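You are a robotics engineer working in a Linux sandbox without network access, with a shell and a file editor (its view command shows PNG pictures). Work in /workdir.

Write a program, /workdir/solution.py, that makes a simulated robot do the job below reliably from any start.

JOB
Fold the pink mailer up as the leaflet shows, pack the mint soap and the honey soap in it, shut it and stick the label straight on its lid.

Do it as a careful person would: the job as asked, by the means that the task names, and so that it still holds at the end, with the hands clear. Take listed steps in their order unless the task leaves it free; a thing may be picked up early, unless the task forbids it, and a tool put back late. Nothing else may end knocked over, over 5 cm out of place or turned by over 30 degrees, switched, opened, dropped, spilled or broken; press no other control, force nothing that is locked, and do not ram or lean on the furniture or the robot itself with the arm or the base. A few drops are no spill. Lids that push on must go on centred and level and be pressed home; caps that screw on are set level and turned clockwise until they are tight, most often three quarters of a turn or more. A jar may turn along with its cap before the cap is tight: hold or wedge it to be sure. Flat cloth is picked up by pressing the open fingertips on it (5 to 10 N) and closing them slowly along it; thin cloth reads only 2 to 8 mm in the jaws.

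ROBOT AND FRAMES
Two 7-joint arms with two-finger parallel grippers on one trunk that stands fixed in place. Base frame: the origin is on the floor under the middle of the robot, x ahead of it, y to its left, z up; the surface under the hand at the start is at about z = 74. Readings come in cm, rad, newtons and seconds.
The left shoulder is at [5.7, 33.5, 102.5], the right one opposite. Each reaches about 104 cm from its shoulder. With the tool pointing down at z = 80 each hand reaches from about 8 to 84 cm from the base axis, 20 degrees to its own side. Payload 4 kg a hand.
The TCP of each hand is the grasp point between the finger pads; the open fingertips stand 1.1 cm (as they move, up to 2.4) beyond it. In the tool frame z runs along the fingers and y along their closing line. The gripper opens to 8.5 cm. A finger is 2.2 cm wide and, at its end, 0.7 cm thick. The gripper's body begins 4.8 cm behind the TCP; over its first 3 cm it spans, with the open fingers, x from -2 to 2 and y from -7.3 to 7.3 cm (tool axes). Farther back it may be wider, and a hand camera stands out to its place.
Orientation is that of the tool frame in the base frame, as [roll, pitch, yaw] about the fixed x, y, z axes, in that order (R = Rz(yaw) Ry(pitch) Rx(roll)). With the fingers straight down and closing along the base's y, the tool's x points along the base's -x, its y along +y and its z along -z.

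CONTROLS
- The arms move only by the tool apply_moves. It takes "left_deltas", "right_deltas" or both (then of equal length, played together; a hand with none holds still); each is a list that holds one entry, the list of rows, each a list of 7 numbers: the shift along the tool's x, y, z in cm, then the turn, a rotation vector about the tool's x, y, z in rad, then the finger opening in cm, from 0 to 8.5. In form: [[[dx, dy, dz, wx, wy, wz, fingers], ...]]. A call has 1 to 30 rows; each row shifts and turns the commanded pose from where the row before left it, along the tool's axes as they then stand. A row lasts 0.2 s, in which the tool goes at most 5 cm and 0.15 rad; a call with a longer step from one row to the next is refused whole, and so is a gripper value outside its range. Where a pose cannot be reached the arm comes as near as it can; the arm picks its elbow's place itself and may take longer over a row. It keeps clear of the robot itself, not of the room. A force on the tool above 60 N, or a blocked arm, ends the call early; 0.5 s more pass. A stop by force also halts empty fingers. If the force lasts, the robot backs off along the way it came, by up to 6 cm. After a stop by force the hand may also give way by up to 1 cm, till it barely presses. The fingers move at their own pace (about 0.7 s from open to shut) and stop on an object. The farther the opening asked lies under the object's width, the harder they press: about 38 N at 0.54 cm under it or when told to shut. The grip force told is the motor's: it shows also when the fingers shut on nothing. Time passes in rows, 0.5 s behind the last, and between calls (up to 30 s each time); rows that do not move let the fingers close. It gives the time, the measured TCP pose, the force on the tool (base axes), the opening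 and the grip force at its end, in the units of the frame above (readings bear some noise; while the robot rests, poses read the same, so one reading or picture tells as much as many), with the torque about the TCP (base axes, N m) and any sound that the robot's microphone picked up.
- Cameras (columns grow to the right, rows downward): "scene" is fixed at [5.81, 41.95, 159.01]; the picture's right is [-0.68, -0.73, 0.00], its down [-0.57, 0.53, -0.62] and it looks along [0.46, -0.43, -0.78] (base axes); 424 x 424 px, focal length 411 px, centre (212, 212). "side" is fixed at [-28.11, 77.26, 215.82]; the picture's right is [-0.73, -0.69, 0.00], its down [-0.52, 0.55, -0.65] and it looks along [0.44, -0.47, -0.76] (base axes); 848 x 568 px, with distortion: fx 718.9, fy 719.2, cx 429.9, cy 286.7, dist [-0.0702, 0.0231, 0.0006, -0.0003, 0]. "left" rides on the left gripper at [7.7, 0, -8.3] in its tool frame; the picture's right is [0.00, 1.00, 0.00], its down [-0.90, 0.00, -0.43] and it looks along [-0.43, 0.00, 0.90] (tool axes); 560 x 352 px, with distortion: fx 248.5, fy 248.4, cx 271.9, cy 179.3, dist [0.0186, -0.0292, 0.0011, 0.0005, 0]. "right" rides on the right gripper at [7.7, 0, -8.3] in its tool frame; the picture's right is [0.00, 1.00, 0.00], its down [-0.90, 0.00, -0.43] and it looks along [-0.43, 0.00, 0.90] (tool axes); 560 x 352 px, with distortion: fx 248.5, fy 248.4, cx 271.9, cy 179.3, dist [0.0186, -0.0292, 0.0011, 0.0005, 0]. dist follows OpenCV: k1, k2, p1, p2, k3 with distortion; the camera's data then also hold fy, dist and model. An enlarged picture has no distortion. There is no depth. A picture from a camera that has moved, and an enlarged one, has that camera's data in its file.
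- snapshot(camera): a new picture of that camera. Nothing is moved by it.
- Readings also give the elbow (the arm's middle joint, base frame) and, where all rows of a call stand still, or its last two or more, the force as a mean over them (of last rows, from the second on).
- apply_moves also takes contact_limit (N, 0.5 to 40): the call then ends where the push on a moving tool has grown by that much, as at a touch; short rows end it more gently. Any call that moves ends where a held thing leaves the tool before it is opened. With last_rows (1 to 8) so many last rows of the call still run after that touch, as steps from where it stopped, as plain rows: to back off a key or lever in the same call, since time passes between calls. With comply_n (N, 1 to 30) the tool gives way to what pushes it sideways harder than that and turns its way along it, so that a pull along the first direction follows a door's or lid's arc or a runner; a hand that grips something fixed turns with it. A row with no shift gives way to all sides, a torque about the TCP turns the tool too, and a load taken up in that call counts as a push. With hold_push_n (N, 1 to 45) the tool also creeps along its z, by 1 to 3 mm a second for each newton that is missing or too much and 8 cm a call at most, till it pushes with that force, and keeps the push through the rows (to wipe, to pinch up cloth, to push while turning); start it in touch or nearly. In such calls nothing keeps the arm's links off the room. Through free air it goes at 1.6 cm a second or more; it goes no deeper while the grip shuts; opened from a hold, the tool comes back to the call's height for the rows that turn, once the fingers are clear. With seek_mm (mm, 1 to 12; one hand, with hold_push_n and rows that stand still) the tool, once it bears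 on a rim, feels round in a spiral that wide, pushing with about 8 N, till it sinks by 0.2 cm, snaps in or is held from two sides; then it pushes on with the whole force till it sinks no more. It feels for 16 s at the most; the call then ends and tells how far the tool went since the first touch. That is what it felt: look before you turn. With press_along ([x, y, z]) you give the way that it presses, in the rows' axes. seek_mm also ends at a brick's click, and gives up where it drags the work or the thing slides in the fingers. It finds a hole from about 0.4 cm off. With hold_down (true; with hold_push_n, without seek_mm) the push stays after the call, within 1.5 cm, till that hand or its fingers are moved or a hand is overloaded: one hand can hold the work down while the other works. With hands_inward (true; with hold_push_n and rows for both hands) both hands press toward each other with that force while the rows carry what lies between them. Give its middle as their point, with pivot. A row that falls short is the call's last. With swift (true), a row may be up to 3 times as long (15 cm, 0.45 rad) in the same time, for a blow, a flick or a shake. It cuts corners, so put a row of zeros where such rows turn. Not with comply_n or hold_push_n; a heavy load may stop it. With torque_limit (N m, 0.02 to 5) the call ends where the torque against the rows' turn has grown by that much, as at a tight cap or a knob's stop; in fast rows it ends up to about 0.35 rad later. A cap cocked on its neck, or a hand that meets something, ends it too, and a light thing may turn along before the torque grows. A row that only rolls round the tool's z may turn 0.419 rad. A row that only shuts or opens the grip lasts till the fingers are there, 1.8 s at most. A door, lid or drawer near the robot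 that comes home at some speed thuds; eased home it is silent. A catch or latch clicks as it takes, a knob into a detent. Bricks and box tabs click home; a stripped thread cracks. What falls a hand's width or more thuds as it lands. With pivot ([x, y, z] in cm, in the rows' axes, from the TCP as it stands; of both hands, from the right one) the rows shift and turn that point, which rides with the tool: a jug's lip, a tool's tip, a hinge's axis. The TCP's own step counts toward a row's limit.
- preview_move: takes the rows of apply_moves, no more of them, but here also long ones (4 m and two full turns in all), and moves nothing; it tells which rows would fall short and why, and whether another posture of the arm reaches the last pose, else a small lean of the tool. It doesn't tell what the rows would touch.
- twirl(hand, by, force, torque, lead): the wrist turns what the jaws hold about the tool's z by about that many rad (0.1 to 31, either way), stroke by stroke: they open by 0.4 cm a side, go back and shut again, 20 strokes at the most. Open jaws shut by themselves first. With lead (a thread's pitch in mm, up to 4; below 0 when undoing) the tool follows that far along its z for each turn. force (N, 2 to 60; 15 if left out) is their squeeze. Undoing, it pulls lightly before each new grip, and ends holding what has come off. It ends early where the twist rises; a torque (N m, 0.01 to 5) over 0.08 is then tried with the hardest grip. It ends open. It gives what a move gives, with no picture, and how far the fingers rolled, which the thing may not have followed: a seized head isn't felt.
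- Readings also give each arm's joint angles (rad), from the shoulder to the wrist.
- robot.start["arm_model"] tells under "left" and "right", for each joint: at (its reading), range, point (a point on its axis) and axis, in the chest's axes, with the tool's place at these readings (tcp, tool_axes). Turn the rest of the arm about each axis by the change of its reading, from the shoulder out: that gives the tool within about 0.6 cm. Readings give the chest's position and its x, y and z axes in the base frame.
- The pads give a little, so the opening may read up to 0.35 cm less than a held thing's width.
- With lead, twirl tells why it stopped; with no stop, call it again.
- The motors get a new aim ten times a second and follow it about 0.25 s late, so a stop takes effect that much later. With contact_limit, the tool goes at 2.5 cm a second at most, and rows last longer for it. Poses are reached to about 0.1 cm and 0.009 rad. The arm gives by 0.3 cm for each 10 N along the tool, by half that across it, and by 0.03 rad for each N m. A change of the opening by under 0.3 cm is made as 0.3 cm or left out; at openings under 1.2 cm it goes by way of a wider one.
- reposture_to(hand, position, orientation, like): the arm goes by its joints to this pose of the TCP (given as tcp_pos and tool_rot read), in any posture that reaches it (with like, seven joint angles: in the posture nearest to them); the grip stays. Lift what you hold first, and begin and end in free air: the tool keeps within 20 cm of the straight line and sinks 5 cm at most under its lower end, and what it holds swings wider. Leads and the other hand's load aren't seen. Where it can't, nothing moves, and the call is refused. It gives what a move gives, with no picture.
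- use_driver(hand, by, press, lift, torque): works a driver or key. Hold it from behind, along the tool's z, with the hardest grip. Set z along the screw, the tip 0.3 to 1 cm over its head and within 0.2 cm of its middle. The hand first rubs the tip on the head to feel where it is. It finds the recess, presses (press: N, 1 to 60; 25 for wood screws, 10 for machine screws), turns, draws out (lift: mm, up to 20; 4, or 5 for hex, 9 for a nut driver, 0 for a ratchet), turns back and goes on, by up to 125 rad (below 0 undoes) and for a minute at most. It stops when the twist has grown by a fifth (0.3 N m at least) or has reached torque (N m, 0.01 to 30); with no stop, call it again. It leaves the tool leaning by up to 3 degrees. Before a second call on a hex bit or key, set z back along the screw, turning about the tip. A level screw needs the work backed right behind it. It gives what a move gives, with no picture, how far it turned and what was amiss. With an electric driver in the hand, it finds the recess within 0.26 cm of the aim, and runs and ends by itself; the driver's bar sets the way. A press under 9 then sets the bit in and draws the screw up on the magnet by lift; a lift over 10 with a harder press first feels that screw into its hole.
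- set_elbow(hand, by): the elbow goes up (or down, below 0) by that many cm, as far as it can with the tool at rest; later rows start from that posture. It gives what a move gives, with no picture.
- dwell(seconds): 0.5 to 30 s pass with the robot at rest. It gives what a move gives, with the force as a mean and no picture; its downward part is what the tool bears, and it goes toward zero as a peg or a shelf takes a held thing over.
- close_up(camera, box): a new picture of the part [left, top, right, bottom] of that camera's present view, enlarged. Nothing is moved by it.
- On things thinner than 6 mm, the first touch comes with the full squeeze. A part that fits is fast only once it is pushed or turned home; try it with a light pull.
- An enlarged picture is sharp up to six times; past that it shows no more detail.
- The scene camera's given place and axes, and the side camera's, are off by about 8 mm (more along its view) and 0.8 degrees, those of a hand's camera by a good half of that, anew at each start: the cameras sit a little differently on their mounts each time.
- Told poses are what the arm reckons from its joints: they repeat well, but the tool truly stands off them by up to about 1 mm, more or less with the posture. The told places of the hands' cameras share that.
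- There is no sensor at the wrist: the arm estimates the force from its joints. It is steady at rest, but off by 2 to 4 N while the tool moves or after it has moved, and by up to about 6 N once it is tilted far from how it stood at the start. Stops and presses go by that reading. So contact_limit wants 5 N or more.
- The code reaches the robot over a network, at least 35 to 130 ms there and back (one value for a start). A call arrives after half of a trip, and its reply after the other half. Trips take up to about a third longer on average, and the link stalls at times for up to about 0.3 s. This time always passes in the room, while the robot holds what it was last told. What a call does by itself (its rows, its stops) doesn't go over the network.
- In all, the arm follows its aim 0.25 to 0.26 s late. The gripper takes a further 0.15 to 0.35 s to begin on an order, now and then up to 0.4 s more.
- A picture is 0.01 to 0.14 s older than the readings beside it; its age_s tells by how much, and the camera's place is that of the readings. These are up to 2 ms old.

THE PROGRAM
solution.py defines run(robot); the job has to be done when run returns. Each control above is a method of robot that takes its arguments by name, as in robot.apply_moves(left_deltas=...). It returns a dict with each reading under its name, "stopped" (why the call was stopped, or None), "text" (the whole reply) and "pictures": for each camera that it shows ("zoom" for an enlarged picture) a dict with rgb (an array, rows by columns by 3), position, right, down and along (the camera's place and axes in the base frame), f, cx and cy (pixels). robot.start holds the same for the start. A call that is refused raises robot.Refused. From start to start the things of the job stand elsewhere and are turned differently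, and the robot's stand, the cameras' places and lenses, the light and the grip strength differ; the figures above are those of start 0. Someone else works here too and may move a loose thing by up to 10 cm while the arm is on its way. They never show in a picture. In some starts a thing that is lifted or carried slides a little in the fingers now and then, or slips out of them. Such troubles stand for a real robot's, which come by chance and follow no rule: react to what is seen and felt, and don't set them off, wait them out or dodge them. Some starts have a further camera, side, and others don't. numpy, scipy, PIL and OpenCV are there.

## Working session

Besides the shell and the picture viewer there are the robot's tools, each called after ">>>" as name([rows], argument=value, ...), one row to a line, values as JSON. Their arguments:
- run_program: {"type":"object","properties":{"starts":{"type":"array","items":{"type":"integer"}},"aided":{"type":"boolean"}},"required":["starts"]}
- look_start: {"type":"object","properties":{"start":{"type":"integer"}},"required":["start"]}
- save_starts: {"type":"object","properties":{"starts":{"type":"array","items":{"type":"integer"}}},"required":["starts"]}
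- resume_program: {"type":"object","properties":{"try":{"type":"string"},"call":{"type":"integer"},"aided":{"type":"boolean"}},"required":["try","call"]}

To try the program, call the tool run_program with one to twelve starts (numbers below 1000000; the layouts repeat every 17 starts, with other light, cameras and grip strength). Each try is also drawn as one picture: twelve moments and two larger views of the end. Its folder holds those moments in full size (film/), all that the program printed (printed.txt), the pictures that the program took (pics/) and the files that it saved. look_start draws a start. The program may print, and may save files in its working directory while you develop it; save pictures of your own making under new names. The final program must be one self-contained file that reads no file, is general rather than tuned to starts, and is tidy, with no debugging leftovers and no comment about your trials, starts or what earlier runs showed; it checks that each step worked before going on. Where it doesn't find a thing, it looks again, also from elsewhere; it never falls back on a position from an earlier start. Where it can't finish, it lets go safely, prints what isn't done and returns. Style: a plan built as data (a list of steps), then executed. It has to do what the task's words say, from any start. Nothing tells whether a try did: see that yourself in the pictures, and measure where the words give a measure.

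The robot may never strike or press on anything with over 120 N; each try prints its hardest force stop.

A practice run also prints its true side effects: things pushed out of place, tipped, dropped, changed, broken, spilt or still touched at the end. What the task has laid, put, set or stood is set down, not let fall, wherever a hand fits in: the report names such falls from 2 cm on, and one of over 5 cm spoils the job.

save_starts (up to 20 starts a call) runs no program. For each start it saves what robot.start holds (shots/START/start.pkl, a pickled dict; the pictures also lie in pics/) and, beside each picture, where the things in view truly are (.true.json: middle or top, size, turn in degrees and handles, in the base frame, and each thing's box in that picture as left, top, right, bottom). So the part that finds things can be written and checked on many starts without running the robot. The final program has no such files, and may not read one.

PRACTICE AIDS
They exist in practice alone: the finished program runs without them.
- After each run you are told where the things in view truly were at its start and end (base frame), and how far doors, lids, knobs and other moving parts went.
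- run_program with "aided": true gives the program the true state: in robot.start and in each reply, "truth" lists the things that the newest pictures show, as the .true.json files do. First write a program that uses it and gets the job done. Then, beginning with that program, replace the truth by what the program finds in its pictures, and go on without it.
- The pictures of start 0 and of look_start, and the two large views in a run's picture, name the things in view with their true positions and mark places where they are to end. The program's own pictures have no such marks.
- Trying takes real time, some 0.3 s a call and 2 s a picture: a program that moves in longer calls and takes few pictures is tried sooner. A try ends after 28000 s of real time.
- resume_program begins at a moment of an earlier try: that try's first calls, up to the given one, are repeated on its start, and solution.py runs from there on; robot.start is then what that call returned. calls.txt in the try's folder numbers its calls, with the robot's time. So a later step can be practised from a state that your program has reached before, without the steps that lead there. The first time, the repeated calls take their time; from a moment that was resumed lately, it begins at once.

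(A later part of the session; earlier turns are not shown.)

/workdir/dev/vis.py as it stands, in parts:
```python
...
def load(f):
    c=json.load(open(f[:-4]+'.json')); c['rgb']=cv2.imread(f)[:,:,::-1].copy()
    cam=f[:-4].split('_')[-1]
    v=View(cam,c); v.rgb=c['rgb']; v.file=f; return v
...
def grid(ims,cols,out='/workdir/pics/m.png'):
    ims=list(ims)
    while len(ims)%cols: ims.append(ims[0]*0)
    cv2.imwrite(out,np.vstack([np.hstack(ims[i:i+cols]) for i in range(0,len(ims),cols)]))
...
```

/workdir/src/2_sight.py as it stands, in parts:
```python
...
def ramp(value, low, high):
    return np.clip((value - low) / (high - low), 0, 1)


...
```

```bash
cd /workdir && sed -n 330,700p src/4_job*
```

```text
    return offset(job.at(side, x, y, CARD, heading, lean_x, lean_y), x=-1.1)


def raise_front(job):
    """Tip the blank up about the held back wall, get a finger under the front wall and press the floor down again."""
    hands = job.hands

    def lead(hinge, radius, angle, lean=0):
        return offset(job.at(RIGHT, hinge - radius * cos(angle), 2.4, radius * sin(angle), -180, -lean, 0), x=-1.1)

    on_back, on_floor = presser(job, LEFT, 8.2, -1.5, -120, 15, 26), presser(job, LEFT, 2.5, -1, -120, 15, 26)
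    start, edge = lead(-11, 0, 0), BACK - FRONT_EDGE - 0.55
    job.ready(LEFT, on_back)
    job.ready(RIGHT, start)
    hands.move(LEFT, offset(on_back, z=10), shifted(start, UP * 9), settle=1)
    job.glance()
    if job.box.get('front', 0) < 25:
        hands.move(RIGHT, shifted(start, UP * 0.5))
        job.press(LEFT, on_back, 1.7)
        hands.move(RIGHT, [shifted(start, -UP * 0.2), shifted(lead(BACK, edge, 0), -UP * 0.2)], step=0.3)
        for angles, step in (((3, 6), 0.25), ((12, 18), 0.5), ((24, 30, 36, 42), 0.7)):
            hands.move(RIGHT, [lead(BACK, edge, angle) for angle in angles], step=step)
        hands.move(RIGHT, [lead(BACK, 17.5, 40), lead(BACK, 18, 20, 15), shifted(lead(-12.5, 0, 0, 25), UP * 1.8)])
        hands.move(RIGHT, shifted(lead(-8.6, 0, 0, 25), UP * 1.7), step=1.5)
        hands.move(LEFT, [shifted(on_back, UP * 1), offset(on_back, z=7)])
    else:
        hands.move(RIGHT, [lead(FRONT, 8, 15, 25), lead(FRONT, 4.3, 20, 25)], step=2)
    job.press(LEFT, on_floor, 0.9)
    hands.move(RIGHT, [lead(FRONT, 4.3, angle, 25 if angle < 120 else 20) for angle in range(35, 141, 15)], step=1.5)
    hands.wait(10)
    hands.move(RIGHT, [lead(FRONT, 4.3, angle, 20) for angle in (120, 100, 80, 60)] + [lead(-9, 12, 90, 20)], step=2)
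    hands.move(LEFT, [shifted(on_floor, UP * 1), offset(on_floor, z=12)])
    job.box.update(floor=12.0, front=83.0, back=12.0)


def behind_back(job, side, angle, radius, y, lean):
    """The pose in which the shut fingers touch the outside of the back wall, or of the lid in line with it."""
    return job.touching(job.at(side, BACK + radius * cos(angle), y, radius * sin(angle), -90, 0, lean), [sin(angle), 0, -cos(angle)])


def raise_back(job):
    """Lift back wall and lid from under the tuck flap, and fold them well past upright, as they spring back."""
    hands, over = job.hands, partial(behind_back, job, RIGHT)

    def under(angle):
        x, z = BACK + 17.3 * cos(angle) + 1.4 * sin(angle), 17.3 * sin(angle) - 1.4 * cos(angle)
        return offset(job.at(RIGHT, x, 8.5, z, -90, 0, 55), z=-2.9)

    on_floor, on_side = offset(job.at(LEFT, 0.5, 1, CARD, -180, -10, 0), x=1.1), presser(job, LEFT, -1.5, 14.3, -90, 0, 42)
    entry = offset(job.at(RIGHT, 21.9, 10, 2.3, -90, 0, 55), x=1.1)
    job.ready(RIGHT, entry)
    if job.box['back'] < 40:
        job.ready(LEFT, on_floor)
        hands.move(LEFT, [raised(on_floor, 14), raised(on_floor, 9)], [raised(entry, 18), raised(entry, 10)], settle=1)
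        job.glance()
        job.press(LEFT, on_floor, 1.0)
        hands.move(RIGHT, [entry, shifted(entry, job.along(0, 3.6, 0))], step=2)
        hands.move(RIGHT, [under(angle) for angle in (20, 30, 40, 55, 70, 85)], step=2)
        hands.move(RIGHT, [under(angle) for angle in (70, 55, 43)], step=3)
        hands.move(LEFT, [shifted(on_floor, UP * 8), shifted(on_side, UP * 8)])
    else:
        job.approach(LEFT, shifted(on_side, UP * 2), glance=True)
        hands.move(RIGHT, [shifted(under(35), job.along(0, -8, 0)), under(35)])
    job.press(LEFT, on_side, 0.9)
    hands.move(RIGHT, [under(angle) for angle in (55, 70, 85, 100)] + [over(112, 16.5, 5, 45), over(125, 15, 3, 25), over(136, 13, 0, 10)], step=2)
    hands.move(RIGHT, [over(138, 4.8, 0, 10), over(156, 4.8, 0, 10)], step=1)
    hands.wait(10)
    hands.move(RIGHT, [over(137, 4.8, 0, 10), over(132, 12, 0, 10), over(120, 17, 0, 10), over(100, 19, 0, 18),
                       over(82, 19, 0, 25), over(82, 23, 0, 25)], step=2)
    hands.move(LEFT, [shifted(on_side, UP * 1.3), offset(on_side, z=11)])
    job.box.update(floor=0.0, back=90.0)


def front_way(job, side):
    """The way to the grip on the front wall: from above, or from the front once the lid's flaps overhang the box."""
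    if job.box.get('right wing', 0) < 45:
        grip = job.at(side, -4.95, 4, 2.7, -90, -1, 26, 4.0)
        return [offset(grip, z=4), grip]
    grip = job.at(side, -4.95, 3, 3.1, -90, -1, 10, 2.5)
    above = offset(grip, z=3.6)
    return [shifted(above, job.along(-3.5, 0, 0)), above, grip]


def grip_front(job, side):
    first, *rest = front_way(job, side)
    job.approach(side, first, 4, glance=True)
    job.hands.move(side, rest, step=1.5)
    job.pinch(side, 0.1, 0.4)


def release_front(job, side):
    way = front_way(job, side)[::-1]
    job.hands.grip(side, way[0][6])
    job.hands.move(side, way[1:] + [offset(way[-1], z=5)], step=2.5)


def box_in_place(job):
    return apart(job.box, job.box_place) < 2.5 and abs(job.box['yaw']) < 6


def box_is_drawn(job):
    job.look('front', 'back')
    return box_in_place(job)


def draw_box(job):
    """Draw the box by its front wall to where the hands have most room round it, unless it stands there."""
    job.box.pop('floor', None)
    if not box_in_place(job):
        side = job.handier(lambda side: [front_way(job, side)[-1], raised(front_way(job, side)[0], 23)])
        grip_front(job, side)
        job.box.update(job.box_place)
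        job.hands.move(side, opened(front_way(job, side)[-1], 0), step=2)
        release_front(job, side)
        job.look()


def hold_front(job, side):
    draw_box(job)
    grip_front(job, side)


def fold_ears(job, side):
    """Sweep both ears of one side in, far past square, so that they stay across the side."""
    hands = job.hands

    def push(end, angle, radius, z, *attitude):
        q = job.at(side, end * (5.05 - radius * sin(angle)), EAR + radius * cos(angle), z, *attitude)
        return job.touching(q, [end * cos(angle), side * sin(angle), 0])

    def sweep(end, keys):
        return [push(end, *values) for a, b in zip(keys, keys[1:]) for values in np.linspace(a, b, 3)[1:]]

    back = [(-20, 4.3, 1.4, -90, 0, 50), (20, 4.1, 1.4, -90, -2, 50), (50, 3.8, 1.6, -95, -16, 47),
            (90, 3.5, 1.6, -125, -26, 32), (125, 3.5, 1.3, -165, -27, 12), (160, 3.5, 1.2, -180, -27, 8)]
    front = [(angle, 3.4, 2.4, -180, lean, 10) for angle, lean in ((-25, -8), (10, -8), (50, -8), (90, -8), (125, -6), (160, -4))]
    hold_front(job, -side)
    job.approach(side, push(1, *back[0]))
    hands.move(side, sweep(1, back[:4]), step=1.0)
    hands.move(side, sweep(1, back[3:]), step=1.5)
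    hands.wait(3)
    hands.move(side, [push(1, 130, 3.5, 1.3, -180, -27, 8), push(1, 100, 3.5, 2.0, -180, -27, 8),
                      shifted(push(1, 95, 3.5, 2.4, -180, -25, 8), job.along(-2, 0, 5))], step=2)
    hands.move(side, [shifted(push(-1, *front[0]), UP * 5), push(-1, *front[0])])
    hands.move(side, sweep(-1, front), step=1.5)
    hands.wait(3)
    hands.move(side, [push(-1, 130, *front[0][1:]), shifted(push(-1, 110, *front[0][1:]), UP * 8)], step=2)
    release_front(job, -side)
    job.box.update({f'{NAME[side]} {end} ear': 90.0 for end in ('front', 'back')})


def straighten_back(job, side):
    """Nudge the back wall upright: leaning back, its ear would stand in the side wall's way."""
    def over(angle, radius=18.5):
        return behind_back(job, side, angle, radius, 3, 32)

    job.ready(side, over(68))
    job.hands.move(side, [raised(over(68), 24), over(68)])
    job.hands.move(side, [over(78), over(94)], step=2)
    job.hands.move(side, [over(80), over(72, 19), over(72, 24)], step=2)


def roll_wall(job, side):
    """Tip the box to get under the side's panels, raise them and roll the inner wall over the ears."""
    hands = job.hands

    def inner(y, z, lean=45, opening=0.0, lean_x=-22):
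        return offset(job.at(side, -0.4, y, z, 0, lean_x, lean, opening), y=side * opening / 2)

    def arc(angle, opening):
        return inner(OUTER + 8 * cos(angle) + 0.8 * sin(angle), 8 * sin(angle) - 0.8 * cos(angle), 45, opening, -22 * (angle - 40) / 50)

    def tipped(angle):
        return swung(hold, Frame.of(job.box).points([0, -side * OUTER, 0]), job.along(side * angle, 0, 0))

    hold, entry = hands.aim[-side], inner(22.5, 8.5, lean_x=0)
    job.ready(side, entry)
    hands.move(side, [shifted(entry, UP * 8), entry], [tipped(11), tipped(22)], most_turn=4)
    hands.move(side, [inner(20, 7, lean_x=0), inner(16.8, 7, lean_x=0)], step=2)
    hands.move(side, [inner(16, 6.5, lean_x=0), arc(52, 0)], [tipped(11), hold], step=1.5, most_turn=4)
    hands.move(side, [arc(65, 1.3), arc(78, 3), arc(90, 4.5)], step=1.5)
    hands.move(side, [inner(8.3, 9.3, 45, 6), inner(6.7, 9.0, 45, 6), inner(5.3, 7.3, 45, 6), inner(4.9, 4.6, 27, 4.9),
                      inner(6.0, 2.8, 8, 3.3), inner(7.5, 2.6, 0, 1.8)], step=1)
    job.box.update({f'{NAME[side]} {panel}': 90.0 for panel in ('outer', 'top', 'inner')})


def astride_wall(job, side, y, z, opening):
    return job.at(side, -0.4, y, z, 0, -22, 0, opening)


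def squeeze_wall(job, side):
    """Pinch the double wall together; if the tab sticks on the floor, pinch again nearer to it."""
    for z, opening in ((2.6, 1.3), (1.1, 1.8), (0.8, 1.8)):
        job.hands.move(side, astride_wall(job, side, 8.85, z, opening), step=0.8, settle=2)
        job.hands.grip(side, 0)
        if job.hands.width(side) < 0.9:
            return job.hands.grip(side, 1.3)
        job.hands.grip(side, 1.8)
    raise Trouble(f'the {NAME[side]} inner wall sticks')


def latch_wall(job, side):
    """Stroke the inner wall down into its slot, and press on the top till the tab clicks."""
    hands, astride = job.hands, partial(astride_wall, job, side)
    top = offset(job.at(side, -1.2, 8.85, 5.8, 0, -22, 0), x=-1.1)
    hands.move(side, [astride(8.85, 2.6, 1.3), astride(9.7, 2.6, 1.3), astride(9.7, 1.0, 1.3)], step=0.4)
    hands.move(side, astride(8.85, 1.0, 2.5))
    hands.back_off(side, 7.2)
    for depth in (-1.2, 0.5, 1.0):
        if 'click' not in hands.heard:
            hands.move(side, shifted(top, -UP * depth), step=0.4, settle=2)
    hands.move(side, [shifted(top, UP * 2), shifted(top, job.along(-3, 0, 10))])


def build_wall(job, side):
    hold_front(job, -side)
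    if job.box['back'] < 87.5:
        straighten_back(job, side)
    roll_wall(job, side)
    squeeze_wall(job, side)
    latch_wall(job, side)
    release_front(job, -side)


# ---------------------------------------------------------------- packing and shutting

def soap_place(job):
    """Where the next soap is set in the box, as Y and height: beside the one in there, or on it if it leaves no room."""
    if not job.packed:
        return 2.2, CARD
    other, = job.packed.values()
    return (-2.0 * np.sign(other), CARD) if abs(other) > 3.6 else (np.clip(other, -2, 2), CARD + SOAP_HEIGHT)


def pack_soap(job, soap):
    """Set a soap down in the box; the first one is then pushed aside to make room for the next."""
    hands = job.hands

    def pusher(y, lean):
        return offset(job.at(LEFT, 0.2, y, 1.0, -180, -16, -lean, 5.5), y=-2.75)

    draw_box(job)
    y, z = soap_place(job)
    put = job.at(LEFT, 0.2, y, z + 0.85, -180, -16, 0, SOAP_GRIP)
    high = job.at(LEFT, -1, y, 8, -180, -16, 0, SOAP_GRIP)
    with soap_in_hand(job, soap):
        way = [shifted(hands.aim[LEFT], UP * 3), shifted(high, job.along(-2, 22, -4)), shifted(high, job.along(-2, 14, 0)), high]
        hands.move(LEFT, way, step=3, settle=1)
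        check_hold(job, soap)
        job.glance()
        hands.move(LEFT, [shifted(put, UP * 2), put], step=1.5)
    hands.grip(LEFT, 5.5)
    if not job.packed:
        y = 4.3
        hands.move(LEFT, [pusher(-0.55, 8), pusher(-0.1, 16), pusher(y - 2.4, 16), pusher(y - 2.75, 16)], step=0.7)
    job.packed[soap] = y
    hands.back_off(LEFT, 9)


def soap_is_packed(job, soap):
    """Whether some square cm of the soap's colour show between the walls."""
    job.look()
    x, y = np.meshgrid(np.arange(-4, 4.1, 0.25), np.arange(-8, 8.1, 0.25))
    points = Frame.of(job.box).points(np.dstack([x, y, np.full(x.shape, CARD + SOAP_HEIGHT)]))
    area = sum(sample(view.maps[soap][0], view.project(points, job.sight.mounts)) for view in job.views()) * 0.25 ** 2
    if area.sum() > 6:
        job.packed.setdefault(soap, np.average(y, weights=area))
    else:
        job.packed.pop(soap, None)
    return soap in job.packed


def fold_wing(job, side):
    """Push a wing of the upright lid round, take it and the lid between the fingers and squeeze the crease."""
    def finger(x, y, opening=3.6):
        return job.at(side, x + 1.8, y, 9.6, -90, 0, 70, opening)

    job.approach(side, finger(7.2, 11.3), 5)
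    way = [(5.7, 11.3), (4.3, 11.3), (3.2, 10.8), (2.2, 9.8), (1.8, 8.6), (1.8, 7), (1.9, 5.7), (2.92, 5.7)]
    job.hands.move(side, [finger(x, y) for x, y in way], step=1.2)
    job.hands.grip(side, 0.9, settle=0)
    job.hands.grip(side, 3.6, settle=0)
    job.hands.move(side, [finger(1.8, 5.7), finger(1.8, 8.6), finger(1.8, 15)], step=2)
    job.box[NAME[side] + ' wing'] = 86.0


def hold_lid(job):
    draw_box(job)
    job.approach(LEFT, job.at(LEFT, BACK, 6.5, 11, -90, 0, 70, 4.5), 9, glance=True)
    job.pinch(LEFT, 0.1, 0.4)


def fold_right_wing(job):
    hold_lid(job)
    fold_wing(job, RIGHT)
    job.release(LEFT, 4, 10)


def bend_tuck(job):
    def over(angle, radius=3.9):
        q = job.at(RIGHT, BACK - radius * sin(angle), 2, TUCK - BACK + radius * cos(angle), -90, 0, 20)
        return job.touching(q, [cos(angle), 0, sin(angle)])

    hold_lid(job)
    job.ready(RIGHT, over(-20))
    job.hands.move(RIGHT, [raised(over(-20), 25), over(-20), over(0)])
    job.hands.move(RIGHT, [over(angle) for angle in np.linspace(15, 114, 8)], step=1.5)
    job.hands.move(RIGHT, [over(angle) for angle in (95, 75, 55, 35)] + [over(35, 9)], step=2)
    job.release(LEFT, 4, 10)
    job.box['tuck'] = 55.0


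def fold_left_wing(job):
    hold_front(job, RIGHT)
    fold_wing(job, LEFT)
    release_front(job, RIGHT)


def shut_lid(job):
    """The open fingers, astride the tuck's crease, bend the tuck past square and lead it in behind the front wall."""
    hands, depth, gap = job.hands, TUCK - LID, 3.4

    def astride(side, angle, tuck=113):
        lean = 0.38 * angle
        down = gap * cos(angle - lean) / sin(tuck) - 0.12
        x = BACK - depth * sin(angle) - down * sin(angle + tuck) + CARD / 2 * cos(angle + tuck) + gap / 2 * cos(lean)
        z = LID - BACK + depth * cos(angle) + down * cos(angle + tuck) + CARD / 2 * sin(angle + tuck) + gap / 2 * sin(lean)
        return job.at(side, x, 0, z, -90, -lean, 0, gap)

    def on_top(angle):
        return job.at(side, BACK - 6.3 * sin(angle) - 2.4, 0, LID - BACK + 6.3 * cos(angle) + CARD / 2, -90, 0, 0, 4.8)

    wide_open = job.box.get('lid', 0) < 60
    if wide_open:
        draw_box(job)
    side = job.handier(lambda side: [raised(astride(side, 0), 25), astride(side, 68)])
    if wide_open:
        first = astride(side, 0, 110)
        job.ready(side, first)
        hands.move(side, shifted(first, job.along(0.6, 0, 8)), settle=1)
        job.glance()
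        hands.move(side, [shifted(first, job.along(0.6, 0, 4)), first], step=1.2)
        hands.move(side, [astride(side, angle) for angle in (8, 16, 24, 32, 40, 48, 54, 60, 64, 68)], step=0.8)
    else:
        job.approach(side, on_top(55), glance=True)
    hands.move(side, on_top(68), step=0.8, most_turn=4, settle=2)
    hands.move(side, [on_top(80), on_top(88), on_top(91)], step=0.5)
    hands.move(side, shifted(on_top(90), -UP * 0.6), step=0.4)
    hands.lift(side, 8, step=2)
    job.box.update(lid=90.0, tuck=88.0)
```

```bash
cd /workdir && cat src/5_label* src/6_plan*; cat dev/build.sh; ls runs/072_start267 runs/072_start267/pics; cat runs/072_start267/printed.txt | tail -30
```

```text
# ---------------------------------------------------------------- the label

def label_place(job):
    """Where the leaflet shows the label: straight, and right of the lid's middle."""
    return Frame(*Frame.of(job.box).points([0, -2.2, BOX_HEIGHT]), job.box['yaw'])


def label_grip(frame, side, slant, x=-2.55, z=0.3, opening=2.2):
    """The hand lies nearly level and comes at a slant to a corner of the label's free end."""
    return frame.pose(side, x, 1.3, z, -90 - slant, -78 * cos(slant), 78 * sin(slant), opening)


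def label_landing(frame, side, slant, height, twist=0.0):
    """The pose that holds the label's end at a height, sloping down to where its far edge is to lie.

    The twist makes up for a label that sits turned in the fingers.
    """
    q = label_grip(frame, side, slant, LABEL_LENGTH / 2 - math.sqrt(5.9 ** 2 - min(height, 3.8) ** 2), height, 0.0)
    return swung(swung(q, q[:3], UP * twist), q[:3], frame.axes[:, 1] * 28)


def choose_label_hand(job):
    """The hand and the slant with which both the stand and the lid are most easily reached."""
    def ease(choice):
        grip = label_grip(Frame.of(job.label), *choice)
        poses = (grip, raised(offset(grip, z=6), 22), label_landing(label_place(job), *choice, 2.1))
        return min(8, *map(job.hands.arms[choice[0]].ease, poses)) - 0.1 * abs(choice[1] - 64)
    return max(((side, slant) for side in BOTH for slant in range(52, 77, 4)), key=ease)


def watch_label(job, side):
    job.rise_to(side, job.lookout(side, job.label, 14 if side == RIGHT else 26, 50))
    return job.views([side])


def see_label(job):
    """Look for the label's stand near where it was, then all over the table, with either hand."""
    for side in (RIGHT, LEFT):
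        views = watch_label(job, side)
        label = job.find_label(views, job.label) or job.find_label(views)
        if label:
            job.label = label
            return label
    raise Trouble('the label is not on its stand')


def take_label(job):
    hands, label = job.hands, see_label(job)
    side, job.slant = choose_label_hand(job)
    grip = label_grip(Frame.of(label), side, job.slant)
    job.rise_to(-side, job.lookout(-side, label, 14 if side == LEFT else 26, 50))
    job.rise_to(side, raised(offset(grip, z=6), 22))
    hands.move(side, offset(grip, z=6))
    job.confirm(job.views([-side]), 'label', LABEL, 'white', label)
    hands.move(side, grip, step=1)
    hands.grip(side, 1.3, settle=0)
    hands.grip(side, 0)
    job.label_hand = side
    hands.lift(side, 6, step=1)
    hands.move(side, raised(hands.aim[side], 19), step=2)
    hands.reposture(side, label_landing(label_place(job), side, job.slant, 13))


def label_is_taken(job):
    if job.label_hand and job.find_label(watch_label(job, -job.label_hand), job.label):
        job.label_hand = None
    return bool(job.label_hand)


def return_label(job):
    """Lay a label that is still in the hand back on its stand."""
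    side, job.label_hand = job.label_hand, None
    grip = label_grip(Frame.of(job.label), side, job.slant, opening=0.0)
    job.hands.move(side, [raised(job.hands.aim[side], 15), raised(grip, 15), grip], step=2, most_turn=5)
    job.release(side, 2.2, 6)


def see_held_label(job, side):
    """How far the held label's landed far edge lies off its place, along X and Y, and its turn; None if that is unclear."""
    views = job.views([side])
    job.box = job.confirm(views, 'mailer', MAILER, 'pink', job.box)
    place, spreads = label_place(job), {**PLACE, 'roll': 10.0, 'slope': 4.0, 'bend': 4.0}
    guesses = [dict(Frame(*place.points([LABEL_LENGTH / 2 + x, y, 0]), place.yaw + yaw).state(), slope=15.0, bend=8.0)
               for x in (-1, 0, 1) for y in (-1, 0, 1) for yaw in (-12, 0, 12)]
    edge, agreement = max((job.sight.fit(views, HELD_LABEL, 'white', guess, spreads) for guess in guesses), key=lambda fit: fit[1])
    x, y, _ = place.local(Frame.of(edge).origin)
    return (x - LABEL_LENGTH / 2, y, wrap(edge['yaw'] - place.yaw)) if agreement > 0.73 else None


def lay_label(job):
    """Land the label's far edge, set it right by sight, pin it with the other hand and let the rest down."""
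    hands, side = job.hands, job.label_hand
    if not side:
        return
    job.rise_to(-side, job.lookout(-side))
    job.measure(job.views([-side]))
    aim, twist = label_place(job), 0.0

    def landing(*heights):
        return [label_landing(aim, side, job.slant, height, twist) for height in heights]

    def pin():
        return label_place(job).pose(-side, 2.6, 0.4, 0, -180, 0, 10)

    hands.move(side, landing(8, 4.8), step=2, most_turn=5)
    hands.move(-side, [raised(shifted(pin(), job.along(2, 0, 0)), 24), shifted(pin(), job.along(2, 0, 11))])
    for tries_left in (3, 2, 1, 0):
        hands.move(side, landing(3.8, 3.3, 2.8, 2.1), step=0.5, settle=1)
        x, y, yaw = see_held_label(job, -side) or (0, 0, 0)
        if not tries_left or (math.hypot(x, y) < 0.25 and abs(yaw) < 1.2):
            break
        hands.move(side, landing(2.8, 3.3, 3.8, 4.8), step=0.7)
        twist -= yaw
        aim.origin -= job.along(x - 1.3 * side * sin(yaw), y - 5.9 * sin(yaw), 0)
        hands.move(side, landing(4.8), step=1, most_turn=3)
    job.press(-side, pin(), 0.4)
    hands.grip(side, 1.3)
    job.label_hand = None
    hands.move(side, offset(hands.aim[side], z=5), step=0.7)
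    hands.move(side, raised(offset(hands.aim[side], z=4), 23))
    hands.lift(-side, 3)


def label_is_laid(job):
    if job.label_hand:
        return False
    job.look()
    views, place = job.views(), label_place(job).state()
    guess = job.sight.search(views, LABEL, place, job.table.places(0.5, place, 3), [place['yaw']])
    job.label, agreement = job.sight.settle(views, LABEL, 'white', guess, (0, -15, 15))
    return agreement > 0.5


def label_is_straight(job):
    return label_is_laid(job) and apart(job.label, label_place(job).state()) < 1.5 and abs(wrap(job.label['yaw'] - job.box['yaw'])) < 5


def press_label(job):
    """Dab the label down all over, from its far edge to its near one; this also presses the lid home."""
    frame = Frame.of(job.label)
    side = job.handier(lambda side: [frame.pose(side, 2.5, 0, 18, -180)])
    dabs = [frame.pose(side, x, 0, 0, -180, 0, 0, opening) for opening in (0.0, 3.6) for x in (2.5, 0.8, -0.8, -2.5)]
    job.approach(side, shifted(dabs[0], UP * 1.5), glance=True)
    for dab in dabs:
        if job.hands.aim[side][6] != dab[6]:
            job.hands.grip(side, dab[6], settle=3)
        job.hands.move(side, [shifted(dab, UP * height) for height in (1.5, 0.3, -0.5, -0.5, -0.5, -0.5, 1.5)], step=0.7)


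# ---------------------------------------------------------------- the plan

Step = namedtuple('Step', 'text action check subject', defaults=((),))
TRIES = 4


def folded(**least):
    """A check that looks at the mailer and tells whether its hinges stand folded by at least these angles."""
    least = {hinge.replace('_', ' '): angle for hinge, angle in least.items()}

    def check(job, *_):
        job.look(*least)
        if any(job.box[hinge] < angle for hinge, angle in least.items()):
            return False
        job.box.update({hinge: 90.0 for hinge in least if hinge not in LOOSE_HINGES})
        return True
    return check


def wall_is_latched(job, side):
    return folded(**{NAME[side] + '_outer': 78})(job) and 'click' in job.hands.heard


PLAN = [
    Step('find the mailer, the soaps and the label', survey, all_found),
    Step('move the mint soap out of the way', park_soap, out_of_the_way, ('mint',)),
    Step('move the honey soap out of the way', park_soap, out_of_the_way, ('honey',)),
    Step('lay the blank straight', slide_blank, in_place),
    Step('raise the front wall', raise_front, folded(floor=-10, front=65)),
    Step('raise the back wall', raise_back, folded(back=80, front=55)),
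    Step('draw the box to its place', draw_box, box_is_drawn),
    Step('fold the left ears in', fold_ears, folded(left_front_ear=40, left_back_ear=40), (LEFT,)),
    Step('fold the right ears in', fold_ears, folded(right_front_ear=40, right_back_ear=40), (RIGHT,)),
    Step('roll the left wall over', build_wall, wall_is_latched, (LEFT,)),
    Step('roll the right wall over', build_wall, wall_is_latched, (RIGHT,)),
    Step('pack the mint soap', pack_soap, soap_is_packed, ('mint',)),
    Step('pack the honey soap', pack_soap, soap_is_packed, ('honey',)),
    Step('fold the right wing in', fold_right_wing, folded(right_wing=70)),
    Step('bend the tuck flap', bend_tuck, folded(tuck=40)),
    Step('fold the left wing in', fold_left_wing, folded(left_wing=70)),
    Step('shut the lid', shut_lid, folded(lid=78, tuck=75)),
    Step('take the label', take_label, label_is_taken),
    Step('lay the label straight on the lid', lay_label, label_is_laid),
    Step('press the label on', press_label, label_is_straight),
]


def carry_out(job, step):
    """Do a step and check it; do it again while the check fails."""
    job.alarms, job.hands.heard = 0, ''
    for _ in range(TRIES):
        try:
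            step.action(job, *step.subject)
        except Trouble as trouble:
            print(f'{step.text}: {trouble}')
            job.let_go()
        with suppress(Trouble):
            if step.check(job, *step.subject):
                return True
    return False


def run(robot):
    job = Job(robot)
    for index, step in enumerate(PLAN):
        if not carry_out(job, step):
            job.let_go()
            if job.label_hand:
                with suppress(Trouble):
                    return_label(job)
            print('Not done: ' + '; '.join(step.text for step in PLAN[index:]))
            return
    print('The mailer is folded, packed, shut and labelled.')
#!/bin/bash
# build.sh            -> final program;   build.sh '{json cfg}' -> with development hooks
cd /workdir
cat src/[1-9]*.py > solution.py
if [ -n "$1" ]; then echo "$1" > dev/cfg.json; cat dev/hooks.py >> solution.py; fi
python3 -m py_compile solution.py && wc -l solution.py
runs/072_start267:
calls.txt
film
film.png
log.txt
pics
printed.txt
solution.py
step_0.pkl
step_1.pkl

runs/072_start267/pics:
000_left.json
000_left.png
000_right.json
000_right.png
000_scene.json
000_scene.png
000_side.json
000_side.png
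005_left.json
005_left.png
006_right.json
006_right.png
008_left.json
008_left.png
009_right.json
009_right.png
012_left.json
012_left.png
013_right.json
013_right.png
016_left.json
016_left.png
018_left.json
018_left.png
020_left.json
020_left.png
023_left.json
023_left.png
025_left.json
025_left.png
027_left.json
027_left.png
030_left.json
030_left.png
032_left.json
032_left.png
034_left.json
034_left.png
037_left.json
037_left.png
039_left.json
039_left.png
041_left.json
041_left.png
move the mint soap out of the way: the mint soap is not to be seen
move the mint soap out of the way: the mint soap is not to be seen
move the mint soap out of the way: the mint soap is not to be seen
move the mint soap out of the way: the mint soap is not to be seen
FAILED move the mint soap out of the way
```

View /workdir/runs/072_start267/pics/016_left.png

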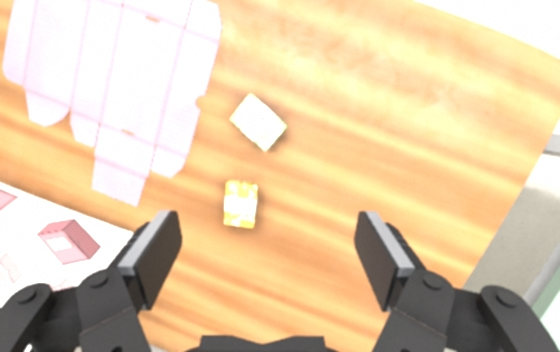

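```bash
cd /workdir && cat dev/camstats.py; cat dev/hooks.py; cat runs/072_start267/log.txt | head -30; cat dev/vis.py | head -40
```

```text
import pickle, glob, numpy as np, cv2, sys
rows=[]
for f in glob.glob('shots/*/start.pkl'):
    n=int(f.split('/')[1]); st=pickle.load(open(f,'rb'))
    for cam in ('left','right'):
        rgb=st['pictures'][cam]['rgb']; sm=cv2.GaussianBlur(rgb.astype(np.float32),(0,0),0.7)
        log=np.log(sm+1); red,blue,light=log[...,0]-log[...,1],log[...,2]-log[...,1],log[...,1]
        table=(red-blue>0.45)&(light>3.9)
        clip=np.clip((sm[...,0]-246)/6,0,1).mean()
        g=rgb[...,1].astype(np.float32); noise=np.median(np.abs(g-cv2.medianBlur(rgb[...,1].copy(),3))[table]) if table.any() else 0
        noise=(g-cv2.GaussianBlur(g,(0,0),1))[table].std() if table.any() else 0
        rows.append((n,cam,clip,table.mean(),np.exp(np.median(light[table])) if table.any() else 0,np.median(red[table]),np.median(blue[table]),noise))
print(len(rows),'cameras')
fmt=lambda r:'%d%s clip%.2f tab%.2f G%.0f r%.2f b%.2f n%.1f'%(r[0],r[1][0],*r[2:])
for name,k,rev in (('clipped',2,1),('bright',4,1),('dark',4,0),('red hi',5,1),('red lo',5,0),('blue hi',6,1),('blue lo',6,0),('noisy',7,1)):
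    print(name,' | '.join(fmt(r) for r in sorted(rows,key=lambda r:r[k],reverse=bool(rev))[:4]))


# ================================================================ development hooks
import pickle, json, os, time, traceback
np.set_printoptions(precision=1, suppress=True, linewidth=220)
CFG = json.load(open('/workdir/dev/cfg.json'))
TRUE_NAME = {'front wall': 'front', 'back wall': 'back', 'lid': 'lid', 'tuck flap': 'tuck'}
for _n in ('left', 'right'):
    TRUE_NAME.update({f'{_n} front ear': f'{_n} front ear', f'{_n} back ear': f'{_n} back ear', f'{_n} outer wall': f'{_n} outer',
                      f'{_n} wall top': f'{_n} top', f'{_n} inner wall': f'{_n} inner', f'{_n} lid wing': f'{_n} wing'})
short = lambda n: ''.join(w[0] for w in n.split()) if ' ' in n else n[0].upper()


class Spy:
    def __init__(s, robot):
        s.r = robot; s.calls = 0; s.T = {}; s.Refused = robot.Refused; s.start = robot.start; s.time = 0; s.job = None; s.pic = 0; s.peak = 0

    def __getattr__(s, name):
        def call(**kw):
            s.calls += 1
            out = getattr(s.r, name)(**kw)
            s.time = out.get('time', s.time)
            if name in ('snapshot', 'close_up'): s.pic = s.calls
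            for t in out.get('truth', []): s.T[t['name']] = dict(t, when=s.calls)
            if name in ('apply_moves', 'reposture_to') and STEP[0] >= 17 and s.job.label_hand: print('      joints', np.array(out[NAME[s.job.label_hand] + '_joint angles']), file=LOG)
            if name == 'apply_moves' and s.job and s.job.box:
                F = Frame.of(s.job.box); f = [np.array(out[h + '_wrist_force']) @ F.axes for h in ('left', 'right')]
                s.peak = max(s.peak, *map(np.linalg.norm, f))
                extra = [l[:170] for l in out['text'].split('\n') if l.strip() and not l.startswith(('time', 'left_', 'right_', 'chest', 'left joints', 'right joints', 'stops so far'))]
                where = [f'{fr.name}:{fr.lineno}' for fr in traceback.extract_stack() if fr.name not in ('call', 'move', 'run', 'carry_out', '_carry', '<module>', '_run_code', '_run_module_as_main')]
                line = f'    {s.calls} t{s.time:.0f} {where[-1] if where else ""} ' + ' '.join(h[0] + str(v.round().astype(int)) + 'g%.2f' % out[h + '_grip_width'] for h, v in zip(('left', 'right'), f)) + ' ' + s.angles(s.calls) + ' ' + ' '.join(extra)
                print(line, file=LOG, flush=True)
                if any('heard' not in e for e in extra): print(line[:60], extra)
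            return out
        return call

    def true_box(s, since):
        out = {TRUE_NAME[n[12:]]: t['now'] for n, t in s.T.items() if n[12:] in TRUE_NAME and t['when'] >= since and 'now' in t}
        t = s.T.get('pink mailer')
        if t and t['when'] >= since: out.update(x=t['centre'][0], y=t['centre'][1], yaw=wrap(t['yaw'] + 90), tilt=t['tilt'])
        return out

    def angles(s, since):
        T = s.true_box(since)
        out = ' '.join('%s%.0f' % (short(k), v) for k, v in sorted(T.items()) if k not in ('x', 'y', 'yaw', 'tilt') and abs(v) > 0.6)
        if 'x' in T: out += ' box%s %.0f/%s' % (Frame.of(s.job.box).local(np.array([T['x'], T['y'], 74]))[:2], wrap(T['yaw'] - s.job.box['yaw']), T['tilt'])
        return out


def say(*a):
    if str(a[0]).startswith(('FAILED', 'DONE')): print(*a)
    print(*a, file=LOG, flush=True)


BEST = [None]
_fit, _measure, _glance, _carry = Sight.fit, Job.measure, Job.confirm, carry_out
def fit(self, *a, **k):
    self.last = _fit(self, *a, **k)
    if a[1] is HELD_LABEL and self.last[1] > BEST[0][1]: BEST[0] = self.last
    return self.last
Sight.fit = fit


def measure(job, views, hinges=()):
    spy = job.robot; before = dict(job.box)
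    try: _measure(job, views, hinges)
    finally:
        T = spy.true_box(spy.calls - len(views) + 1); B = job.box
        pickle.dump(dict(before=before, after=B, truth=T, hinges=hinges, n=len(views), mounts=job.sight.mounts), open(f'look_{spy.calls:03d}.pkl', 'wb'))
        err = '' if 'x' not in T else 'err %.2f %.2f %.1f' % (B['x'] - T['x'], B['y'] - T['y'], wrap(B['yaw'] - T['yaw']))
        say(f'  look@{spy.calls} ({B["x"]:.1f} {B["y"]:.1f} {B["yaw"]:.1f}) ag {job.sight.last[1]:.2f}', err,
            ' '.join('%s%.0f/%s' % (short(k), B.get(k, 0), '%.0f' % T[k] if k in T else '?') for k in MAILER if k in B or abs(T.get(k, 0)) > 2))
    if CFG.get('truth'): job.box.update({k: v for k, v in T.items() if k in job.box})
Job.measure = measure


def confirm(job, views, name, parts, colour, state):
    try: return _glance(job, views, name, parts, colour, state)
    finally:
        st, ag = job.sight.last
        print(f'  glance@{job.robot.calls} ag {ag:.2f} d {apart(st, state):.2f} {st["yaw"] - state["yaw"]:.1f} {name}', file=LOG, flush=True)
Job.confirm = confirm


_edge, _lies, _choose = see_held_label, label_is_laid, choose_label_hand
def true_label(job):
    t = job.robot.T.get('label'); b = job.robot.T.get('pink mailer')
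    if not t or not b: return ''
    F = Frame(*b['centre'][:2], 74, b['yaw'] + 90)
    return 'true label %s yaw %.1f tilt %s' % (F.local(np.array(t['centre'])), wrap(t['yaw'] + 90 - F.yaw), t['tilt'])
def see_held_label(job, side):
    BEST[0] = ({'roll': 0}, 0); out = _edge(job, side); say('  edge@%d %.2f %.2f %.1f ag %.2f roll %.0f' % (job.robot.calls, *(out or (9, 9, 99)), BEST[0][1], BEST[0][0]['roll']), true_label(job)); return out
def label_is_laid(job):
    out = _lies(job)
    if not job.label_hand: say('  label', Frame.of(job.box).local(Frame.of(job.label).origin), 'yaw %.1f ag %.2f' % (wrap(job.label['yaw'] - job.box['yaw']), job.sight.last[1]), true_label(job))
    return out
def choose_label_hand(job):
    out = _choose(job); say('  hand', out); return out
PLAN = [s._replace(check=label_is_laid) if s.check is _lies else s for s in PLAN]


_move, _packed = Hands.move, soap_is_packed
STEP = [0]
def move(self, side, way, other=None, *a, **k):
    if STEP[0] in CFG.get('fine', []) and other is None and np.ndim(way) == 2:
        for q in way: _move(self, side, q, None, *a, **k)
    else: _move(self, side, way, other, *a, **k)
if CFG.get('fine'): Hands.move = move
def soap_is_packed(job, soap):
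    out = _packed(job, soap); t = job.robot.T.get(soap + ' soap')
    if out: say('  packed', job.packed[soap], t and Frame.of(job.box).local(np.array(t['centre'])))
    return out
PLAN = [s._replace(check=soap_is_packed) if s.check is _packed else s for s in PLAN]


def run(robot):
    global LOG
    LOG = open('log.txt', 'w')
    spy, first = Spy(robot), 0
    if CFG.get('resume'):
        folder, first = CFG['resume']
        job, spy.calls = pickle.load(open(f'/workdir/runs/{folder}/step_{first}.pkl', 'rb'))
        first = CFG.get('first', first)
        job = thaw(job); vars(job).setdefault('packed', {}); job.robot = job.hands.robot = spy
    else:
        job = Job(spy)
    spy.job = job
    for index, step in list(enumerate(PLAN))[first:CFG.get('last', 99) + 1]:
        pickle.dump((freeze(job), spy.calls), open(f'step_{index}.pkl', 'wb'))
        say(f'STEP {index} call {spy.calls} t{spy.time:.0f} {step.text}'); spy.peak = 0; STEP[0] = index
        ok = carry_out(job, step)
        if index == 0 and ok: say('  edges', job.table.near_edge, job.table.far_edge, 'places', round(job.blank_place['x'], 1), round(job.box_place['x'], 1), round(job.box_place['y'], 1))
        print('  peak %.0f' % spy.peak, file=LOG)
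        if not ok:
            say('FAILED', step.text); job.let_go(); return
    pickle.dump((freeze(job), spy.calls), open(f'step_{index + 1}.pkl', 'wb'))
    say(f'DONE call {spy.calls} t{spy.time:.0f}')


def freeze(o):
    if type(o) in (Job, Hands, Sight, Table, Arm): return ('obj', type(o).__name__, {k: freeze(v) for k, v in vars(o).items() if k not in ('robot', 'last')})
    if isinstance(o, dict): return {k: freeze(v) for k, v in o.items() if k != 'pictures'}
    return o


def thaw(o):
    if isinstance(o, tuple) and len(o) == 3 and o[0] == 'obj':
        new = object.__new__(globals()[o[1]]); vars(new).update({k: thaw(v) for k, v in o[2].items()}); return new
    if isinstance(o, dict): return {k: thaw(v) for k, v in o.items()}
    return o
STEP 0 call 0 t0 find the mailer, the soaps and the label
  edges 30.0 77.0 places 42.5 48 0.9
  peak 0
STEP 1 call 11 t14 move the mint soap out of the way
  peak 0
FAILED move the mint soap out of the way
import json,glob,sys,time,os
src=''.join(open(f).read() for f in sorted(glob.glob('/workdir/src/[1-9]*.py')))
exec(compile(src,'main','exec'))
np.set_printoptions(precision=2, suppress=True, linewidth=200)
def load(f):
    c=json.load(open(f[:-4]+'.json')); c['rgb']=cv2.imread(f)[:,:,::-1].copy()
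    cam=f[:-4].split('_')[-1]
    v=View(cam,c); v.rgb=c['rgb']; v.file=f; return v
def views_of(run,lo=1,hi=9999):
    return [load(f) for f in sorted(glob.glob(run+'/pics/*.png'),key=lambda f:int(os.path.basename(f).split('_')[0])) if lo<=int(os.path.basename(f).split('_')[0])<=hi and ('left' in f or 'right' in f)]
def truth(s):
    T={}
    for f in glob.glob(f'/workdir/shots/{s%17}/pics/*.true.json'):
        for t in json.load(open(f))['things']: T[t['name']]=t
    return T
def overlay(v,items,mounts,k=2):
    im=cv2.resize(v.rgb[...,::-1],None,fx=k,fy=k,interpolation=cv2.INTER_CUBIC)
    for parts,colour,state in items:
        solids=corners(parts,state); w,n=v.outline(solids,mounts)
        if not len(w): continue
        p=v.project(w@np.vstack(solids),mounts); g,c,kn=v.edges(colour,p,n,3)
        for q,gg,cc,kk in zip(p,g,c,kn):
            col=(0,255,0) if cc>.3 and abs(gg)<1 else (0,255,255) if cc>.3 and abs(gg)<2 else (0,0,255) if kk else (255,0,0)
            cv2.circle(im,tuple(((q+.5)*k-.5).round().astype(int)),1,col,-1)
    return im
def grid(ims,cols,out='/workdir/pics/m.png'):
    ims=list(ims)
    while len(ims)%cols: ims.append(ims[0]*0)
    cv2.imwrite(out,np.vstack([np.hstack(ims[i:i+cols]) for i in range(0,len(ims),cols)]))
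def looks(run,n,count=2):
    calls=[l.split() for l in open(f'/workdir/runs/{run}/calls.txt')]
    k=sum(c[-1] in('snapshot','close_up') for c in calls if int(c[0])<=n)
    total=sum(c[-1] in('snapshot','close_up') for c in calls)
    fs=[f for f in sorted(glob.glob(f'/workdir/runs/{run}/pics/*.png'),key=lambda f:int(os.path.basename(f).split('_')[0])) if not os.path.basename(f).startswith('000')]
    k-=total-len(fs)
    return [load(f) for f in fs[k-count:k]]
def replay_survey(run):
    V=views_of(f'/workdir/runs/{run}')[:6]; S=Sight()
    g=S.search(V,MAILER,{'z':TABLE},Table(V,{}).places(2.5),range(0,360,10)); box,ag=S.calibrate(V,g)
    T=Table(V,S.mounts); J=object.__new__(Job); J.sight=S; J.table=T; J.box=box
```

```bash
cd /workdir && python3 dev/camstats.py | head -3; cat > /tmp/w1.py <<'EOF'
exec(open('/workdir/dev/vis.py').read())
import pickle
ims=[]
for f in ['runs/072_start267/pics/016_left.png','runs/072_start267/pics/018_left.png','runs/072_start267/pics/005_left.png','runs/072_start267/pics/006_right.png']:
    v=load(f); sm=cv2.GaussianBlur(v.rgb.astype(np.float32),(0,0),0.7)
    g=ramp(sm[...,1],244,250)
    ims+= [v.rgb[...,::-1], np.dstack([g*255]*3).astype(np.uint8)]
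grid(ims,2)
v=load('runs/072_start267/pics/016_left.png')
print(v.rgb[205,218:264:2].T); print(v.rgb[122,226:292:3].T); print(v.rgb[60,400:520:8].T)
EOF
python3 /tmp/w1.py; ls runs | grep -E 'start12$'
```

```text
274 cameras
clipped 12r clip0.85 tab0.33 G219 r0.15 b-0.42 n3.8 | 267l clip0.71 tab0.45 G206 r0.22 b-0.38 n1.7 | 264r clip0.24 tab0.54 G154 r0.29 b-0.45 n1.5 | 207r clip0.24 tab0.55 G152 r0.33 b-0.45 n2.7
bright 12r clip0.85 tab0.33 G219 r0.15 b-0.42 n3.8 | 267l clip0.71 tab0.45 G206 r0.22 b-0.38 n1.7 | 19l clip0.19 tab0.37 G157 r0.25 b-0.35 n1.5 | 256l clip0.18 tab0.45 G156 r0.27 b-0.38 n1.8
[[230 223 213 255 255 255 255 255 255 255 255 255 255 255 255 255 255 255 255 236 200 213 219]
 [167 161 162 255 255 254 255 254 255 255 255 254 255 255 254 255 255 255 255 214 153 157 162]
 [116 112 118 234 255 255 255 254 255 255 255 254 255 255 254 255 255 254 254 196 114 109 112]]
[[255 249 242 253 254 255 255 255 255 255 255 255 254 255 255 255 255 255 255 247 233 253]
 [212 201 228 255 254 255 255 255 254 255 255 255 255 255 255 254 255 255 255 239 188 197]
 [150 142 173 233 254 255 255 254 254 255 255 255 255 255 255 255 255 255 244 196 141 149]]
[[255 254 255 255 255 254 254 255 255 254 255 255 254 255 255]
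 [247 253 254 255 255 253 248 237 227 216 215 213 218 227 231]
 [191 193 193 192 194 189 184 174 167 158 163 161 166 173 170]]
036_start12
047_start12
052_start12
059_start12
```

View /workdir/pics/m.png

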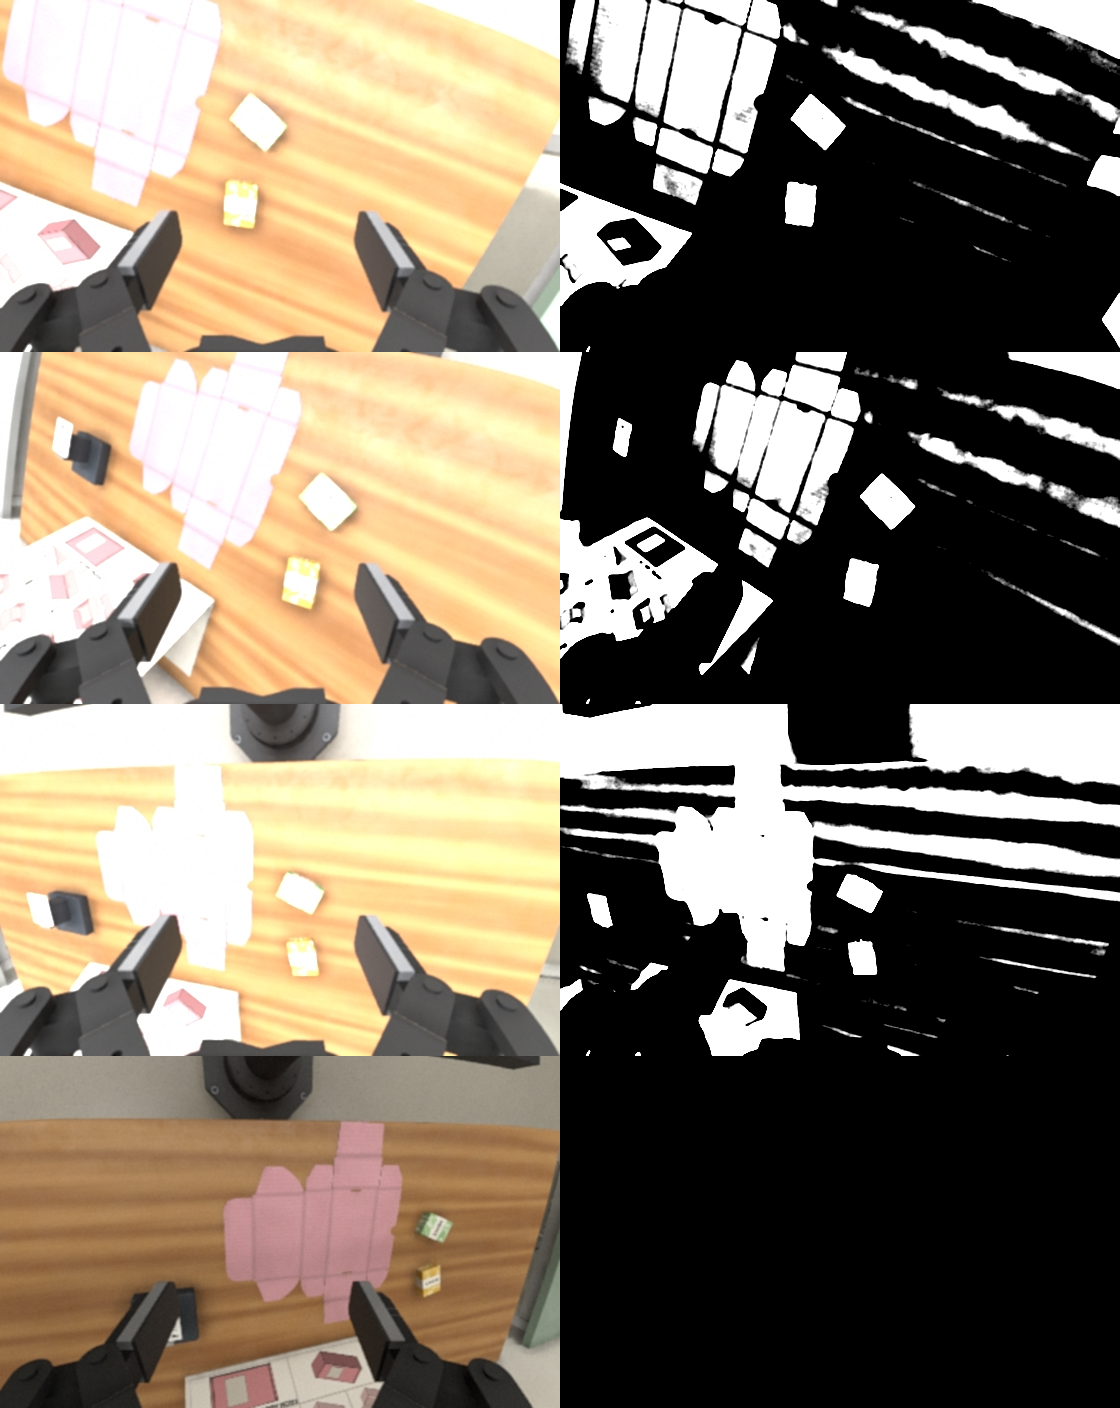

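```bash
cd /workdir && cat dev/ed.py && cat > /tmp/w2.py <<'EOF'
import glob,cv2,numpy as np,collections,re
res=collections.defaultdict(list)
for run in ['072_start267','072_start264','072_start256','072_start247','072_start213','059_start12']+[r.split('/')[-1] for r in glob.glob('runs/06[45]_*')]+[r.split('/')[-1] for r in glob.glob('runs/*_start19')]:
    for cam in ('left','right'):
        a=[];b=[]
        for f in glob.glob(f'runs/{run}/pics/*_{cam}.png'):
            rgb=cv2.imread(f)[:,:,::-1]; sm=cv2.GaussianBlur(rgb.astype(np.float32),(0,0),0.7)
            log=np.log(sm+1); table=(log[...,0]-log[...,2]>0.45)&(log[...,1]>3.9)
            c=np.clip((sm[...,0]-246)/6,0,1)
            a.append(c.mean()); b.append(c[table].mean() if table.any() else 0)
        a=np.array(a);b=np.array(b)
        if len(a) and a.max()>0.12: print(run,cam,len(a),'all %.2f..%.2f over %d'%(a.min(),a.max(),(a>.25).sum()),'table %.2f..%.2f'%(b.min(),b.max()))
EOF
python3 /tmp/w2.py
```

```text
class Ed:
    def __init__(s,name):
        import glob
        s.p=name if '/' in name else glob.glob(f'/workdir/src/{name}*.py')[0]; s.s=open(s.p).read()
    def __call__(s,a,b):
        assert s.s.count(a)==1,(s.s.count(a),a)
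        s.s=s.s.replace(a,b); open(s.p,'w').write(s.s); return s
    def cut(s,a,b,new):
        i=s.s.index(a); j=s.s.index(b,i) if b else len(s.s)
        s.s=s.s[:i]+new+s.s[j:]; open(s.p,'w').write(s.s); return s
072_start267 left 16 all 0.45..0.78 over 16 table 0.35..0.94
072_start264 left 53 all 0.00..0.13 over 0 table 0.00..0.03
072_start264 right 49 all 0.00..0.25 over 1 table 0.00..0.00
072_start256 left 51 all 0.00..0.27 over 2 table 0.00..0.17
072_start256 right 47 all 0.00..0.15 over 0 table 0.00..0.00
059_start12 right 56 all 0.44..0.87 over 56 table 0.50..0.94
064_start113 right 56 all 0.00..0.20 over 0 table 0.00..0.00
064_start110 right 47 all 0.00..0.30 over 1 table 0.00..0.15
064_start108 right 46 all 0.00..0.17 over 0 table 0.00..0.02
065_start116 left 54 all 0.00..0.24 over 0 table 0.00..0.03
064_start112 left 55 all 0.00..0.13 over 0 table 0.00..0.01
```

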